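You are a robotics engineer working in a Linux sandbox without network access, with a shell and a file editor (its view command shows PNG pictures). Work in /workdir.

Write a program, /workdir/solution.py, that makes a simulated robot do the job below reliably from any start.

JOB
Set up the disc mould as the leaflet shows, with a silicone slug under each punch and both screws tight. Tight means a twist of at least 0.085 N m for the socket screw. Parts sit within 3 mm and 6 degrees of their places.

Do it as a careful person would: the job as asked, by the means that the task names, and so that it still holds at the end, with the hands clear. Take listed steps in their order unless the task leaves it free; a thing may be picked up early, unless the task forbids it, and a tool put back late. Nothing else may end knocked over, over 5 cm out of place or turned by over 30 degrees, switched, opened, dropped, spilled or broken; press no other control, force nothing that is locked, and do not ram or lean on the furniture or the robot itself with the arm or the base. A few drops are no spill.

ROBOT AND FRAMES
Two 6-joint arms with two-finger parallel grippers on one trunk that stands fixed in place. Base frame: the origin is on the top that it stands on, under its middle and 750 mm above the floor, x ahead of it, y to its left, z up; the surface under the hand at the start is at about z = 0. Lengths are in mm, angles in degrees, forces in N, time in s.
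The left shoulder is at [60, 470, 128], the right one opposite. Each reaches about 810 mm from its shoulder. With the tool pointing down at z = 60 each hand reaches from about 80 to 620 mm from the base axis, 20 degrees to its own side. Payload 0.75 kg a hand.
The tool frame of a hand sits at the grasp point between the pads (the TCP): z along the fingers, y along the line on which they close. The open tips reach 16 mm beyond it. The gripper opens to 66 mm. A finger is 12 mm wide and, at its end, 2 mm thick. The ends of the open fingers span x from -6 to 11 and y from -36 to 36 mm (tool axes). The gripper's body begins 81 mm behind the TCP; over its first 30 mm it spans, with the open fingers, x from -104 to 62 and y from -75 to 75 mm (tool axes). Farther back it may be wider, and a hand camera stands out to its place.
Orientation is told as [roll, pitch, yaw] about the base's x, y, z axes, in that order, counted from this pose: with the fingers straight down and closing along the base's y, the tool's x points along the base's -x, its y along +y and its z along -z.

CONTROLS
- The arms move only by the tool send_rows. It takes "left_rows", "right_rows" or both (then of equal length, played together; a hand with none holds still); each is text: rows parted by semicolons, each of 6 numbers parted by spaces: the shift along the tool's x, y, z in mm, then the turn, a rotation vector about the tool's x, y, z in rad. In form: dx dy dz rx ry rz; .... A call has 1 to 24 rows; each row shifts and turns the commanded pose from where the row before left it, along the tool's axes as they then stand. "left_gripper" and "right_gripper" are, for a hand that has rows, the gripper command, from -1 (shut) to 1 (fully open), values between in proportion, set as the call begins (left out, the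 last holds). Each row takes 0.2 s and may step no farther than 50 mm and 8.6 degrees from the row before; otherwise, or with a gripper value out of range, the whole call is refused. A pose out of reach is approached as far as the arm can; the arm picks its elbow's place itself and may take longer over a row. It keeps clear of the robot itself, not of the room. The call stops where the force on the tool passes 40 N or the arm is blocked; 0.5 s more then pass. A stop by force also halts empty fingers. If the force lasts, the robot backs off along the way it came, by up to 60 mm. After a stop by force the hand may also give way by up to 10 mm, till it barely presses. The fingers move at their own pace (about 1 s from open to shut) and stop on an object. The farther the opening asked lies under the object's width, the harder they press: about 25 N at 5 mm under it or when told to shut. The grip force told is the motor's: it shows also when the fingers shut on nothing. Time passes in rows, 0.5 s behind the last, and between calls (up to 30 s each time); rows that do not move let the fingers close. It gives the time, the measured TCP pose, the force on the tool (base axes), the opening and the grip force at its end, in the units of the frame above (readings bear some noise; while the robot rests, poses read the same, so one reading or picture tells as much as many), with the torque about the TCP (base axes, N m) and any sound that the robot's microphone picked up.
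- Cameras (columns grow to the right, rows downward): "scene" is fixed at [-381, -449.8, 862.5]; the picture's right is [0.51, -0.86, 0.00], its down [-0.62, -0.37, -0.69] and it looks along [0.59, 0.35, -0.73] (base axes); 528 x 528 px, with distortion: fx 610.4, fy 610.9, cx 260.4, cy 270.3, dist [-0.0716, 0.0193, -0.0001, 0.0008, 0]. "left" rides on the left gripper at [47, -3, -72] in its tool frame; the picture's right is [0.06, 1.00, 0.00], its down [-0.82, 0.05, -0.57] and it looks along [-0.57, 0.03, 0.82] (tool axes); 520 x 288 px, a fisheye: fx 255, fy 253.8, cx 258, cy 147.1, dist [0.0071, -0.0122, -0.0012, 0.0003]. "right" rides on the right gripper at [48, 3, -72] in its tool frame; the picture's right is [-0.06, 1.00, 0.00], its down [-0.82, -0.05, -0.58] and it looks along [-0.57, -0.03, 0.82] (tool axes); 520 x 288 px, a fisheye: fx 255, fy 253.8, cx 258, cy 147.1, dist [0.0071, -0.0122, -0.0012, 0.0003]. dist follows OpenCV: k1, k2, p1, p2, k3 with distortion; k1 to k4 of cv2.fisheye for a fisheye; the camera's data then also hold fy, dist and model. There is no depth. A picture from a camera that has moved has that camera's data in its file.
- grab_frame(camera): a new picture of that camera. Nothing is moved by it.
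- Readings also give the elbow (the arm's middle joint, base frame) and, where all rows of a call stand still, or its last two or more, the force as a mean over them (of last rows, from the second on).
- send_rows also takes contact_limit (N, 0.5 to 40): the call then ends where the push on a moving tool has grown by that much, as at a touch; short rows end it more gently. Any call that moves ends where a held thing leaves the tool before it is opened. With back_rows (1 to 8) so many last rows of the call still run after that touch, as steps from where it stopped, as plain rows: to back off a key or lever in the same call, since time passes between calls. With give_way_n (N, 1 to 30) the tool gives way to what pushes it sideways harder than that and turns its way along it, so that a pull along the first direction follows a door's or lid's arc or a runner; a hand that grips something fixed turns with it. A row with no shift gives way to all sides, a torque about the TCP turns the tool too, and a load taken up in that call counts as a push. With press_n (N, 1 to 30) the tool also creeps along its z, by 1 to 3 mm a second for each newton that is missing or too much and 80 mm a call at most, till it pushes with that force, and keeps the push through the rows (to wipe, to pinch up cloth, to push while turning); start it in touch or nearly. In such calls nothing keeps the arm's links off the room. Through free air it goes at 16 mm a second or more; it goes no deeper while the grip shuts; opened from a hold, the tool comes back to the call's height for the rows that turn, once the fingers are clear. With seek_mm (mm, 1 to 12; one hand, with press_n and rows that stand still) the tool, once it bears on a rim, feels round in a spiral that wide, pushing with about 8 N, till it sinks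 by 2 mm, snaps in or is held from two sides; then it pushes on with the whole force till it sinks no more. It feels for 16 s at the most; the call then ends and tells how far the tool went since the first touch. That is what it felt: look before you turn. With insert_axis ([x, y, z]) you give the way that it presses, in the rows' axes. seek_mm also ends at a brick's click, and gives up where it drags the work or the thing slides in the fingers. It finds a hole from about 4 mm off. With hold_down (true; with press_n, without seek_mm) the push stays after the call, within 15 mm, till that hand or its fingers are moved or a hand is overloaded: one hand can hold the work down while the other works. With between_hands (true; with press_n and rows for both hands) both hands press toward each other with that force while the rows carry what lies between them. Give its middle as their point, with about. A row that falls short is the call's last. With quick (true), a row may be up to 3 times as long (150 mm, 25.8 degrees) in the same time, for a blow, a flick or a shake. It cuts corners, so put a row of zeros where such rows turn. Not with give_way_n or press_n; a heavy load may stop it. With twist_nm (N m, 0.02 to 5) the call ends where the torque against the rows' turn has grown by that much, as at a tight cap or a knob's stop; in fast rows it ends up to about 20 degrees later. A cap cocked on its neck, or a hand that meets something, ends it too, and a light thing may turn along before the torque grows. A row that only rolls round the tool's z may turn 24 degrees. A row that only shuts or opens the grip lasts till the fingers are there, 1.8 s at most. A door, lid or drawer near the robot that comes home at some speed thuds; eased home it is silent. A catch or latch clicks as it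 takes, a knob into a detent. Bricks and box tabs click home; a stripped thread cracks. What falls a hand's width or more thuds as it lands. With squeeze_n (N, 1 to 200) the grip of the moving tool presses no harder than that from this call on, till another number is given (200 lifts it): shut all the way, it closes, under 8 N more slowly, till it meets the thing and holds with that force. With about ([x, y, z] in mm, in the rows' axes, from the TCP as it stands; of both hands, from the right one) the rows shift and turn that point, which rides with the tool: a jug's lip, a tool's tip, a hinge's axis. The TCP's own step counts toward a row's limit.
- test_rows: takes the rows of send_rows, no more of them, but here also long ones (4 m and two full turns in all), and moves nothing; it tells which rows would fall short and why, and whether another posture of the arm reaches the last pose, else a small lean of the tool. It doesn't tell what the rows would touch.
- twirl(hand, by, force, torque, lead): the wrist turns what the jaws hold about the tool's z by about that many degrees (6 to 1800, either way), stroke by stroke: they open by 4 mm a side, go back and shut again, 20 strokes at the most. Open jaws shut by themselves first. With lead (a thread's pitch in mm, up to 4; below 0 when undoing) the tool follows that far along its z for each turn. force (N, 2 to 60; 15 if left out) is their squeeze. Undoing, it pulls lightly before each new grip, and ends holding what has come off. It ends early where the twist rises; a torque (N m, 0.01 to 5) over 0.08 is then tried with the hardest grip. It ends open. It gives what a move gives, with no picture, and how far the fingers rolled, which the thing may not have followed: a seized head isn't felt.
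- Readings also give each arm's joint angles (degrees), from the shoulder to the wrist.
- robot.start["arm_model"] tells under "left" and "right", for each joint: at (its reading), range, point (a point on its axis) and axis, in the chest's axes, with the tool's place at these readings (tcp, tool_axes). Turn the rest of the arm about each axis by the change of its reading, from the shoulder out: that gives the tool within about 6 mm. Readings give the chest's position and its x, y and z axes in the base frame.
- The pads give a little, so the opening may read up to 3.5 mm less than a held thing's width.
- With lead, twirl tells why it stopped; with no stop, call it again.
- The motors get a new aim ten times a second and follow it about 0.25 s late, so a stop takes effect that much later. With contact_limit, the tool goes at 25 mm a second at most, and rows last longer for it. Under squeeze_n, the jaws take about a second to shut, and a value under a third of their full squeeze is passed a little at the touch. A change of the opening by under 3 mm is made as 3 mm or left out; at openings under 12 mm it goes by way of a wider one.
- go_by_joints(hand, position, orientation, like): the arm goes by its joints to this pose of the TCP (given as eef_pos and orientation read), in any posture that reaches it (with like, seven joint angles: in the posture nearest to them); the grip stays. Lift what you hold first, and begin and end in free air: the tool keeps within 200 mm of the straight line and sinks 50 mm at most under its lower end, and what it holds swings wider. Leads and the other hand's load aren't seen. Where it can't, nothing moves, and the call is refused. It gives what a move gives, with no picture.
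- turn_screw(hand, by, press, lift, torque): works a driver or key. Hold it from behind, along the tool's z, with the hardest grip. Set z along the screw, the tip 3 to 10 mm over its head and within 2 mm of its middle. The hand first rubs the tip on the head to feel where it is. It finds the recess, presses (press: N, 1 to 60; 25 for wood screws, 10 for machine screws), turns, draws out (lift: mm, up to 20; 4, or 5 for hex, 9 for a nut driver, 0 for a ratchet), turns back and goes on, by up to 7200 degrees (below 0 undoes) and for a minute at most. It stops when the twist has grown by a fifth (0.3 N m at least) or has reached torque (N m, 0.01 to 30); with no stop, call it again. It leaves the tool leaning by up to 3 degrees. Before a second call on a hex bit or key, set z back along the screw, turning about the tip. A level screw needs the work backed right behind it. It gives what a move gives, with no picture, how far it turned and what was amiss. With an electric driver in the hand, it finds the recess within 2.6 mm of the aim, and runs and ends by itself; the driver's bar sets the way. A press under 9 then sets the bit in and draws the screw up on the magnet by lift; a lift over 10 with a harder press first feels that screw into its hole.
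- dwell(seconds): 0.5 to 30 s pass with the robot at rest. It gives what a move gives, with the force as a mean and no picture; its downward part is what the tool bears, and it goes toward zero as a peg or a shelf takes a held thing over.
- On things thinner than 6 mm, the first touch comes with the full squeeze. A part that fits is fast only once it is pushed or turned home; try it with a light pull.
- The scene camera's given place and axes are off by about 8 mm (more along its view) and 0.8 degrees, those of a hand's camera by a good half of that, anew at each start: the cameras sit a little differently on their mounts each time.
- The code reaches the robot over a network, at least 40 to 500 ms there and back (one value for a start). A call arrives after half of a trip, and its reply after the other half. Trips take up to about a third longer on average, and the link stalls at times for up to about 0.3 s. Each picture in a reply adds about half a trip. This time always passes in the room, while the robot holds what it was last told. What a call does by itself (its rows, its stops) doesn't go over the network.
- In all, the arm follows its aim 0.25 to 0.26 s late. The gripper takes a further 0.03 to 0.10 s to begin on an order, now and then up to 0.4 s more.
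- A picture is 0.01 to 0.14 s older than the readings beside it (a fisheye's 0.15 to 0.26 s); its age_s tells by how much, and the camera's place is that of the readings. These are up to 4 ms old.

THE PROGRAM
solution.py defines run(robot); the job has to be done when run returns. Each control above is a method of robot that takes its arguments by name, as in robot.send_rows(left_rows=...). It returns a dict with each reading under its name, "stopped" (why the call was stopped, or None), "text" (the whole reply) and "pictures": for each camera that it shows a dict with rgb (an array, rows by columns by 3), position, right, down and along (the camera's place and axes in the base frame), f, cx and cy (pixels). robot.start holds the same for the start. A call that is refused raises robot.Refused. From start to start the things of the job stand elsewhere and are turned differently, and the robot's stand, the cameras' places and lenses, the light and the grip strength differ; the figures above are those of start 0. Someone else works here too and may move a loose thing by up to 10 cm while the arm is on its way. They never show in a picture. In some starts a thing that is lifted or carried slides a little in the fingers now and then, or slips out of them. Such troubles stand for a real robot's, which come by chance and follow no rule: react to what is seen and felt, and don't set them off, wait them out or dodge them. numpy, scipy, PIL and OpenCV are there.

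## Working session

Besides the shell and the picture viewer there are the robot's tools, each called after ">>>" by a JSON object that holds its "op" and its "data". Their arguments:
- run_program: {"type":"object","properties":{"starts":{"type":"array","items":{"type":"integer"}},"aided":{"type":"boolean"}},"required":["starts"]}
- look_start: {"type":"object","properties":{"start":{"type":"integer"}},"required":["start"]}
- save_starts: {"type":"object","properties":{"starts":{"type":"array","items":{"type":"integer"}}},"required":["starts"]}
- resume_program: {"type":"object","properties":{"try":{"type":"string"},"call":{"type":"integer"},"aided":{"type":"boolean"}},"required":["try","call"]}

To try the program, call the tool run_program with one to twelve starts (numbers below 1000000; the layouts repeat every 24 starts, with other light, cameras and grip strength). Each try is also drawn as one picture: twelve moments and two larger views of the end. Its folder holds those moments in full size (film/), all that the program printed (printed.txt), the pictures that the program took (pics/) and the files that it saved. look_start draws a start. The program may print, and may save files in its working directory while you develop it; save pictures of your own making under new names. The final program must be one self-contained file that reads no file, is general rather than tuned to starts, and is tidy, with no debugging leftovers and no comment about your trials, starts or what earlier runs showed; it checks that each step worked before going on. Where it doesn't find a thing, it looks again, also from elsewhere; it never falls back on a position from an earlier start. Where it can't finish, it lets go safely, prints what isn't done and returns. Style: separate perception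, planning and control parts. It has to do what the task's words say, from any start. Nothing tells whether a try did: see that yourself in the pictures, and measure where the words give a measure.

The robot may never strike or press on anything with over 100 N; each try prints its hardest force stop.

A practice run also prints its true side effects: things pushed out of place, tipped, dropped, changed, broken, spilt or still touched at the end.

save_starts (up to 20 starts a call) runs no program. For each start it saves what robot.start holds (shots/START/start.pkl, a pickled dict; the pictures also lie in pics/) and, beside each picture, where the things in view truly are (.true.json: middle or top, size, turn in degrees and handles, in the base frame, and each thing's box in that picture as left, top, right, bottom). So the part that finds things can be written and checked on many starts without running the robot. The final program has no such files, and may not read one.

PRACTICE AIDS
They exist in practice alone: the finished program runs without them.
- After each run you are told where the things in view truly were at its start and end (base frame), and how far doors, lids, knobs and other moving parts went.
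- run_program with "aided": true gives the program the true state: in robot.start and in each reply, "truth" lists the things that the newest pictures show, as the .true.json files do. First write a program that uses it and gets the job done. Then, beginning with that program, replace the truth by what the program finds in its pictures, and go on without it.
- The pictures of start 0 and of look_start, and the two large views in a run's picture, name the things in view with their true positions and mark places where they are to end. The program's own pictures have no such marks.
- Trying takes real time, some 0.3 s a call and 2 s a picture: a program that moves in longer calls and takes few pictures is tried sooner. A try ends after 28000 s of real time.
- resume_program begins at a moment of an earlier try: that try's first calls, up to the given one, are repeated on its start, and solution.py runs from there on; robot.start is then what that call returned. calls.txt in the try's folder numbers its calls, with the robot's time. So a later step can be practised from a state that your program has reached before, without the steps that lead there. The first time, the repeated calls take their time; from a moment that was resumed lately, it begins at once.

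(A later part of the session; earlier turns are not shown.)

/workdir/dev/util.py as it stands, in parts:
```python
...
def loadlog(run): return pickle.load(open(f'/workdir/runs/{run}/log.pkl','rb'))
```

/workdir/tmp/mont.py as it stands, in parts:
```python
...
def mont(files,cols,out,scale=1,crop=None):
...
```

>>> {"op": "run_program", "data": {"starts": [0,2,6,10,12,15,19,22], "aided": true}}

```text
start 0: the program ran to its end; ended at 60 s after 46 calls; force stops 0; side effects: none; picture: runs/006_start0/film.png
truly, at the start (base frame, mm): mould bolster middle [206.0, -31.0, 14.0], turned -53.0 degrees; cavity insert middle [71.0, 120.0, 20.0], turned -108.0 degrees; silicone slug middle [161.0, -240.0, 6.0], turned -119.0 degrees; brass punch middle [105.0, -194.0, 14.0], turned -66.0 degrees; cavity insert middle [74.0, 179.0, 20.0], turned -60.0 degrees; silicone slug middle [193.0, -302.0, 6.0], turned -57.0 degrees; brass punch middle [99.0, -280.0, 14.0], turned -79.0 degrees; silicone slug middle [179.0, -339.0, 6.0], turned -87.0 degrees; brass punch middle [178.0, -400.0, 14.0], turned -81.0 degrees; retainer plate middle [176.0, 216.0, 6.0], turned -89.0 degrees; press plate middle [280.0, 218.0, 6.0], turned -115.0 degrees; guide pillar middle [257.0, -312.0, 44.0], turned -88.0 degrees; guide pillar middle [259.0, -362.0, 44.0], turned -88.0 degrees; stem thermometer middle [262.0, -420.0, 28.0], turned -88.0 degrees; socket screw middle [253.0, -222.0, 26.0], turned -88.0 degrees; socket screw middle [255.0, -264.0, 26.0], turned -88.0 degrees
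truly, at the end (base frame, mm): mould bolster middle [206.0, -31.0, 14.0], turned -53.0 degrees; cavity insert middle [71.0, 120.0, 20.0], turned -108.0 degrees; silicone slug middle [161.0, -240.0, 6.0], turned -119.0 degrees; brass punch middle [105.0, -194.0, 14.0], turned -66.0 degrees; silicone slug middle [193.0, -302.0, 6.0], turned -57.0 degrees; brass punch middle [99.0, -280.0, 14.0], turned -79.0 degrees; silicone slug middle [179.0, -339.0, 6.0], turned -87.0 degrees; brass punch middle [178.0, -400.0, 14.0], turned -81.0 degrees; retainer plate middle [176.0, 216.0, 6.0], turned -89.0 degrees; press plate middle [280.0, 218.0, 6.0], turned -115.0 degrees; guide pillar middle [257.0, -312.0, 44.0], turned -88.0 degrees; guide pillar middle [259.0, -362.0, 44.0], turned -88.0 degrees; stem thermometer middle [262.0, -420.0, 28.0], turned -88.0 degrees; socket screw middle [253.0, -222.0, 26.0], turned -88.0 degrees; socket screw middle [255.0, -264.0, 26.0], turned -88.0 degrees; pin holder middle [257.0, -322.0, 13.0], turned -88.0 degrees

start 2: the program ran to its end; ended at 71 s after 46 calls; force stops 0; side effects: none; picture: runs/006_start2/film.png
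truly, at the start (base frame, mm): mould bolster middle [136.0, -58.0, 14.0], turned -81.0 degrees; cavity insert middle [29.0, 103.0, 20.0], turned -113.0 degrees; silicone slug middle [322.0, -91.0, 6.0], turned -83.0 degrees; brass punch middle [132.0, -233.0, 14.0], turned -115.0 degrees; cavity insert middle [60.0, 173.0, 20.0], turned -102.0 degrees; silicone slug middle [193.0, -267.0, 6.0], turned -107.0 degrees; brass punch middle [151.0, -295.0, 14.0], turned -96.0 degrees; cavity insert middle [3.0, 203.0, 20.0], turned -97.0 degrees; silicone slug middle [178.0, -344.0, 6.0], turned -75.0 degrees; brass punch middle [104.0, -317.0, 14.0], turned -90.0 degrees; retainer plate middle [156.0, 231.0, 6.0], turned -65.0 degrees; press plate middle [285.0, 152.0, 6.0], turned -86.0 degrees; guide pillar middle [296.0, -321.0, 44.0], turned -77.0 degrees; guide pillar middle [308.0, -370.0, 44.0], turned -77.0 degrees; stem thermometer middle [321.0, -426.0, 28.0], turned -77.0 degrees; socket screw middle [275.0, -234.0, 26.0], turned -77.0 degrees
truly, at the end (base frame, mm): mould bolster middle [136.0, -58.0, 14.0], turned -81.0 degrees; cavity insert middle [29.0, 103.0, 20.0], turned -113.0 degrees; silicone slug middle [322.0, -91.0, 6.0], turned -83.0 degrees; brass punch middle [132.0, -233.0, 14.0], turned -115.0 degrees; cavity insert middle [60.0, 173.0, 20.0], turned -102.0 degrees; silicone slug middle [193.0, -267.0, 6.0], turned -107.0 degrees; brass punch middle [151.0, -295.0, 14.0], turned -96.0 degrees; cavity insert middle [3.0, 203.0, 20.0], turned -97.0 degrees; silicone slug middle [178.0, -344.0, 6.0], turned -75.0 degrees; brass punch middle [104.0, -317.0, 14.0], turned -90.0 degrees; retainer plate middle [156.0, 231.0, 6.0], turned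 -65.0 degrees; press plate middle [285.0, 152.0, 6.0], turned -86.0 degrees; guide pillar middle [296.0, -321.0, 44.0], turned -77.0 degrees; guide pillar middle [308.0, -370.0, 44.0], turned -77.0 degrees; stem thermometer middle [321.0, -426.0, 28.0], turned -77.0 degrees; socket screw middle [275.0, -234.0, 26.0], turned -77.0 degrees

start 6: the program ran to its end; ended at 62 s after 46 calls; force stops 0; side effects: none; picture: runs/006_start6/film.png
truly, at the start (base frame, mm): mould bolster middle [151.0, -43.0, 14.0], turned -76.0 degrees; cavity insert middle [30.0, 108.0, 20.0], turned -91.0 degrees; silicone slug middle [338.0, -136.0, 6.0], turned -58.0 degrees; brass punch middle [59.0, -122.0, 14.0], turned -88.0 degrees; cavity insert middle [6.0, 183.0, 20.0], turned -85.0 degrees; silicone slug middle [144.0, -320.0, 6.0], turned -81.0 degrees; brass punch middle [35.0, -184.0, 14.0], turned -62.0 degrees; cavity insert middle [51.0, 257.0, 20.0], turned -87.0 degrees; silicone slug middle [98.0, -313.0, 6.0], turned -109.0 degrees; brass punch middle [249.0, -287.0, 14.0], turned -67.0 degrees; retainer plate middle [158.0, 181.0, 6.0], turned -71.0 degrees; press plate middle [287.0, 124.0, 6.0], turned -100.0 degrees; guide pillar middle [330.0, -286.0, 44.0], turned -91.0 degrees; guide pillar middle [329.0, -336.0, 44.0], turned -91.0 degrees; stem thermometer middle [327.0, -394.0, 28.0], turned -91.0 degrees; socket screw middle [332.0, -196.0, 26.0], turned -91.0 degrees
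truly, at the end (base frame, mm): mould bolster middle [151.0, -43.0, 14.0], turned -76.0 degrees; cavity insert middle [30.0, 108.0, 20.0], turned -91.0 degrees; silicone slug middle [338.0, -136.0, 6.0], turned -58.0 degrees; brass punch middle [59.0, -122.0, 14.0], turned -88.0 degrees; cavity insert middle [6.0, 183.0, 20.0], turned -85.0 degrees; silicone slug middle [144.0, -320.0, 6.0], turned -81.0 degrees; brass punch middle [35.0, -184.0, 14.0], turned -62.0 degrees; cavity insert middle [51.0, 257.0, 20.0], turned -87.0 degrees; silicone slug middle [98.0, -313.0, 6.0], turned -109.0 degrees; brass punch middle [249.0, -287.0, 14.0], turned -67.0 degrees; retainer plate middle [158.0, 181.0, 6.0], turned -71.0 degrees; press plate middle [287.0, 124.0, 6.0], turned -100.0 degrees; guide pillar middle [330.0, -286.0, 44.0], turned -91.0 degrees; guide pillar middle [329.0, -336.0, 44.0], turned -91.0 degrees; stem thermometer middle [327.0, -394.0, 28.0], turned -91.0 degrees; socket screw middle [332.0, -196.0, 26.0], turned -91.0 degrees

start 10: the program ran to its end; ended at 53 s after 46 calls; force stops 0; side effects: none; picture: runs/006_start10/film.png
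truly, at the start (base frame, mm): mould bolster middle [165.0, -27.0, 14.0], turned -94.0 degrees; cavity insert middle [83.0, 37.0, 20.0], turned -94.0 degrees; silicone slug middle [108.0, -243.0, 6.0], turned -56.0 degrees; brass punch middle [77.0, -150.0, 14.0], turned -115.0 degrees; cavity insert middle [78.0, 195.0, 20.0], turned -130.0 degrees; silicone slug middle [214.0, -180.0, 6.0], turned -64.0 degrees; brass punch middle [162.0, -187.0, 14.0], turned -100.0 degrees; cavity insert middle [20.0, 269.0, 20.0], turned -74.0 degrees; silicone slug middle [195.0, -268.0, 6.0], turned -64.0 degrees; brass punch middle [1.0, -274.0, 14.0], turned -73.0 degrees; retainer plate middle [151.0, 174.0, 6.0], turned -85.0 degrees; press plate middle [271.0, 194.0, 6.0], turned -88.0 degrees; guide pillar middle [282.0, -322.0, 44.0], turned -88.0 degrees; guide pillar middle [284.0, -372.0, 44.0], turned -88.0 degrees; stem thermometer middle [286.0, -430.0, 28.0], turned -88.0 degrees; socket screw middle [279.0, -232.0, 26.0], turned -88.0 degrees
truly, at the end (base frame, mm): mould bolster middle [165.0, -27.0, 14.0], turned -94.0 degrees; cavity insert middle [83.0, 37.0, 20.0], turned -94.0 degrees; silicone slug middle [108.0, -243.0, 6.0], turned -56.0 degrees; brass punch middle [77.0, -150.0, 14.0], turned -115.0 degrees; cavity insert middle [78.0, 195.0, 20.0], turned -130.0 degrees; silicone slug middle [214.0, -180.0, 6.0], turned -64.0 degrees; brass punch middle [162.0, -187.0, 14.0], turned -100.0 degrees; cavity insert middle [20.0, 269.0, 20.0], turned -74.0 degrees; silicone slug middle [195.0, -268.0, 6.0], turned -64.0 degrees; brass punch middle [1.0, -274.0, 14.0], turned -73.0 degrees; retainer plate middle [151.0, 174.0, 6.0], turned -85.0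 degrees; press plate middle [271.0, 194.0, 6.0], turned -88.0 degrees; guide pillar middle [282.0, -322.0, 44.0], turned -88.0 degrees; guide pillar middle [284.0, -372.0, 44.0], turned -88.0 degrees; stem thermometer middle [286.0, -430.0, 28.0], turned -88.0 degrees; socket screw middle [279.0, -232.0, 26.0], turned -88.0 degrees

start 12: the program ran to its end; ended at 59 s after 46 calls; force stops 0; side effects: none; picture: runs/006_start12/film.png
truly, at the start (base frame, mm): mould bolster middle [138.0, -34.0, 14.0], turned -104.0 degrees; cavity insert middle [-60.0, 71.0, 20.0], turned -113.0 degrees; silicone slug middle [120.0, -169.0, 6.0], turned -79.0 degrees; brass punch middle [39.0, -102.0, 14.0], turned -74.0 degrees; cavity insert middle [2.0, 92.0, 20.0], turned -120.0 degrees; silicone slug middle [65.0, -262.0, 6.0], turned -74.0 degrees; brass punch middle [216.0, -216.0, 14.0], turned -82.0 degrees; cavity insert middle [-61.0, 254.0, 20.0], turned -91.0 degrees; silicone slug middle [230.0, -306.0, 6.0], turned -92.0 degrees; brass punch middle [43.0, -218.0, 14.0], turned -69.0 degrees; retainer plate middle [75.0, 256.0, 6.0], turned -89.0 degrees; press plate middle [185.0, 195.0, 6.0], turned -73.0 degrees; guide pillar middle [275.0, -145.0, 44.0], turned -95.0 degrees; guide pillar middle [271.0, -195.0, 44.0], turned -95.0 degrees; stem thermometer middle [266.0, -253.0, 28.0], turned -95.0 degrees; socket screw middle [283.0, -55.0, 26.0], turned -95.0 degrees
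truly, at the end (base frame, mm): mould bolster middle [138.0, -34.0, 14.0], turned -104.0 degrees; cavity insert middle [-60.0, 71.0, 20.0], turned -113.0 degrees; silicone slug middle [120.0, -169.0, 6.0], turned -79.0 degrees; brass punch middle [39.0, -102.0, 14.0], turned -74.0 degrees; cavity insert middle [2.0, 92.0, 20.0], turned -120.0 degrees; silicone slug middle [65.0, -262.0, 6.0], turned -74.0 degrees; brass punch middle [216.0, -216.0, 14.0], turned -82.0 degrees; cavity insert middle [-61.0, 254.0, 20.0], turned -91.0 degrees; silicone slug middle [230.0, -306.0, 6.0], turned -92.0 degrees; brass punch middle [43.0, -218.0, 14.0], turned -69.0 degrees; retainer plate middle [75.0, 256.0, 6.0], turned -89.0 degrees; press plate middle [185.0, 195.0, 6.0], turned -73.0 degrees; guide pillar middle [275.0, -145.0, 44.0], turned -95.0 degrees; guide pillar middle [271.0, -195.0, 44.0], turned -95.0 degrees; stem thermometer middle [266.0, -253.0, 28.0], turned -95.0 degrees; socket screw middle [283.0, -55.0, 26.0], turned -95.0 degrees

start 15: the program ran to its end; ended at 51 s after 46 calls; force stops 0; side effects: none; picture: runs/006_start15/film.png
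truly, at the start (base frame, mm): mould bolster middle [111.0, -19.0, 14.0], turned -92.0 degrees; cavity insert middle [4.0, 131.0, 20.0], turned -103.0 degrees; silicone slug middle [162.0, -186.0, 6.0], turned -66.0 degrees; brass punch middle [-3.0, -159.0, 14.0], turned -87.0 degrees; cavity insert middle [31.0, 220.0, 20.0], turned -61.0 degrees; silicone slug middle [122.0, -243.0, 6.0], turned -107.0 degrees; brass punch middle [74.0, -215.0, 14.0], turned -84.0 degrees; cavity insert middle [-56.0, 181.0, 20.0], turned -124.0 degrees; silicone slug middle [64.0, -294.0, 6.0], turned -98.0 degrees; brass punch middle [109.0, -340.0, 14.0], turned -72.0 degrees; retainer plate middle [152.0, 207.0, 6.0], turned -101.0 degrees; press plate middle [250.0, 226.0, 6.0], turned -91.0 degrees; guide pillar middle [227.0, -220.0, 44.0], turned -84.0 degrees; guide pillar middle [233.0, -269.0, 44.0], turned -84.0 degrees; stem thermometer middle [239.0, -327.0, 28.0], turned -84.0 degrees; socket screw middle [218.0, -130.0, 26.0], turned -84.0 degrees
truly, at the end (base frame, mm): mould bolster middle [111.0, -19.0, 14.0], turned -92.0 degrees; cavity insert middle [4.0, 131.0, 20.0], turned -103.0 degrees; silicone slug middle [162.0, -186.0, 6.0], turned -66.0 degrees; brass punch middle [-3.0, -159.0, 14.0], turned -87.0 degrees; cavity insert middle [31.0, 220.0, 20.0], turned -61.0 degrees; silicone slug middle [122.0, -243.0, 6.0], turned -107.0 degrees; brass punch middle [74.0, -215.0, 14.0], turned -84.0 degrees; cavity insert middle [-56.0, 181.0, 20.0], turned -124.0 degrees; silicone slug middle [64.0, -294.0, 6.0], turned -98.0 degrees; brass punch middle [109.0, -340.0, 14.0], turned -72.0 degrees; retainer plate middle [152.0, 207.0, 6.0], turned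 -101.0 degrees; press plate middle [250.0, 226.0, 6.0], turned -91.0 degrees; guide pillar middle [227.0, -220.0, 44.0], turned -84.0 degrees; guide pillar middle [233.0, -269.0, 44.0], turned -84.0 degrees; stem thermometer middle [239.0, -327.0, 28.0], turned -84.0 degrees; socket screw middle [218.0, -130.0, 26.0], turned -84.0 degrees

start 19: the program ran to its end; ended at 58 s after 46 calls; force stops 0; side effects: none; picture: runs/006_start19/film.png
truly, at the start (base frame, mm): mould bolster middle [161.0, -43.0, 14.0], turned -74.0 degrees; cavity insert middle [-3.0, 111.0, 20.0], turned -126.0 degrees; silicone slug middle [271.0, -154.0, 6.0], turned -58.0 degrees; brass punch middle [136.0, -179.0, 14.0], turned -110.0 degrees; cavity insert middle [64.0, 136.0, 20.0], turned -81.0 degrees; silicone slug middle [186.0, -173.0, 6.0], turned -92.0 degrees; brass punch middle [74.0, -285.0, 14.0], turned -57.0 degrees; cavity insert middle [71.0, 256.0, 20.0], turned -117.0 degrees; silicone slug middle [152.0, -359.0, 6.0], turned -108.0 degrees; brass punch middle [77.0, -342.0, 14.0], turned -74.0 degrees; retainer plate middle [160.0, 186.0, 6.0], turned -72.0 degrees; press plate middle [349.0, 59.0, 6.0], turned -90.0 degrees; guide pillar middle [285.0, -323.0, 44.0], turned -78.0 degrees; guide pillar middle [295.0, -372.0, 44.0], turned -78.0 degrees; stem thermometer middle [307.0, -429.0, 28.0], turned -78.0 degrees; socket screw middle [267.0, -235.0, 26.0], turned -78.0 degrees
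truly, at the end (base frame, mm): mould bolster middle [161.0, -43.0, 14.0], turned -74.0 degrees; cavity insert middle [-3.0, 111.0, 20.0], turned -126.0 degrees; silicone slug middle [271.0, -154.0, 6.0], turned -58.0 degrees; brass punch middle [136.0, -179.0, 14.0], turned -110.0 degrees; cavity insert middle [64.0, 136.0, 20.0], turned -81.0 degrees; silicone slug middle [186.0, -173.0, 6.0], turned -92.0 degrees; brass punch middle [74.0, -285.0, 14.0], turned -57.0 degrees; cavity insert middle [71.0, 256.0, 20.0], turned -117.0 degrees; silicone slug middle [152.0, -359.0, 6.0], turned -108.0 degrees; brass punch middle [77.0, -342.0, 14.0], turned -74.0 degrees; retainer plate middle [160.0, 186.0, 6.0], turned -72.0 degrees; press plate middle [349.0, 59.0, 6.0], turned -90.0 degrees; guide pillar middle [285.0, -323.0, 44.0], turned -78.0 degrees; guide pillar middle [295.0, -372.0, 44.0], turned -78.0 degrees; stem thermometer middle [307.0, -429.0, 28.0], turned -78.0 degrees; socket screw middle [267.0, -235.0, 26.0], turned -78.0 degrees

start 22: the program ran to its end; ended at 63 s after 46 calls; force stops 0; side effects: none; picture: runs/006_start22/film.png
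truly, at the start (base frame, mm): mould bolster middle [155.0, -55.0, 14.0], turned -115.0 degrees; cavity insert middle [80.0, 103.0, 20.0], turned -56.0 degrees; silicone slug middle [247.0, -195.0, 6.0], turned -78.0 degrees; brass punch middle [47.0, -137.0, 14.0], turned -117.0 degrees; cavity insert middle [9.0, 187.0, 20.0], turned -114.0 degrees; silicone slug middle [251.0, -295.0, 6.0], turned -52.0 degrees; brass punch middle [146.0, -249.0, 14.0], turned -111.0 degrees; cavity insert middle [14.0, 277.0, 20.0], turned -119.0 degrees; silicone slug middle [195.0, -382.0, 6.0], turned -83.0 degrees; brass punch middle [146.0, -347.0, 14.0], turned -58.0 degrees; retainer plate middle [150.0, 147.0, 6.0], turned -93.0 degrees; press plate middle [315.0, 110.0, 6.0], turned -81.0 degrees; guide pillar middle [320.0, -290.0, 44.0], turned -85.0 degrees; guide pillar middle [325.0, -340.0, 44.0], turned -85.0 degrees; stem thermometer middle [331.0, -398.0, 28.0], turned -85.0 degrees; socket screw middle [312.0, -201.0, 26.0], turned -85.0 degrees
truly, at the end (base frame, mm): mould bolster middle [155.0, -55.0, 14.0], turned -115.0 degrees; cavity insert middle [80.0, 103.0, 20.0], turned -56.0 degrees; silicone slug middle [247.0, -195.0, 6.0], turned -78.0 degrees; brass punch middle [47.0, -137.0, 14.0], turned -117.0 degrees; cavity insert middle [9.0, 187.0, 20.0], turned -114.0 degrees; silicone slug middle [251.0, -295.0, 6.0], turned -52.0 degrees; brass punch middle [146.0, -249.0, 14.0], turned -111.0 degrees; cavity insert middle [14.0, 277.0, 20.0], turned -119.0 degrees; silicone slug middle [195.0, -382.0, 6.0], turned -83.0 degrees; brass punch middle [146.0, -347.0, 14.0], turned -58.0 degrees; retainer plate middle [150.0, 147.0, 6.0],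 turned -93.0 degrees; press plate middle [315.0, 110.0, 6.0], turned -81.0 degrees; guide pillar middle [320.0, -290.0, 44.0], turned -85.0 degrees; guide pillar middle [325.0, -340.0, 44.0], turned -85.0 degrees; stem thermometer middle [331.0, -398.0, 28.0], turned -85.0 degrees; socket screw middle [312.0, -201.0, 26.0], turned -85.0 degrees
```

```bash
cd /workdir; python3 - <<'E'
from dev.util import *
d=loadlog('006_start12')
mont([e['pic']['rgb'][...,::-1] for e in d['log'] if e['tag']!='bol'],3,'tmp/a.png')
E
```

```text
(no output)
```

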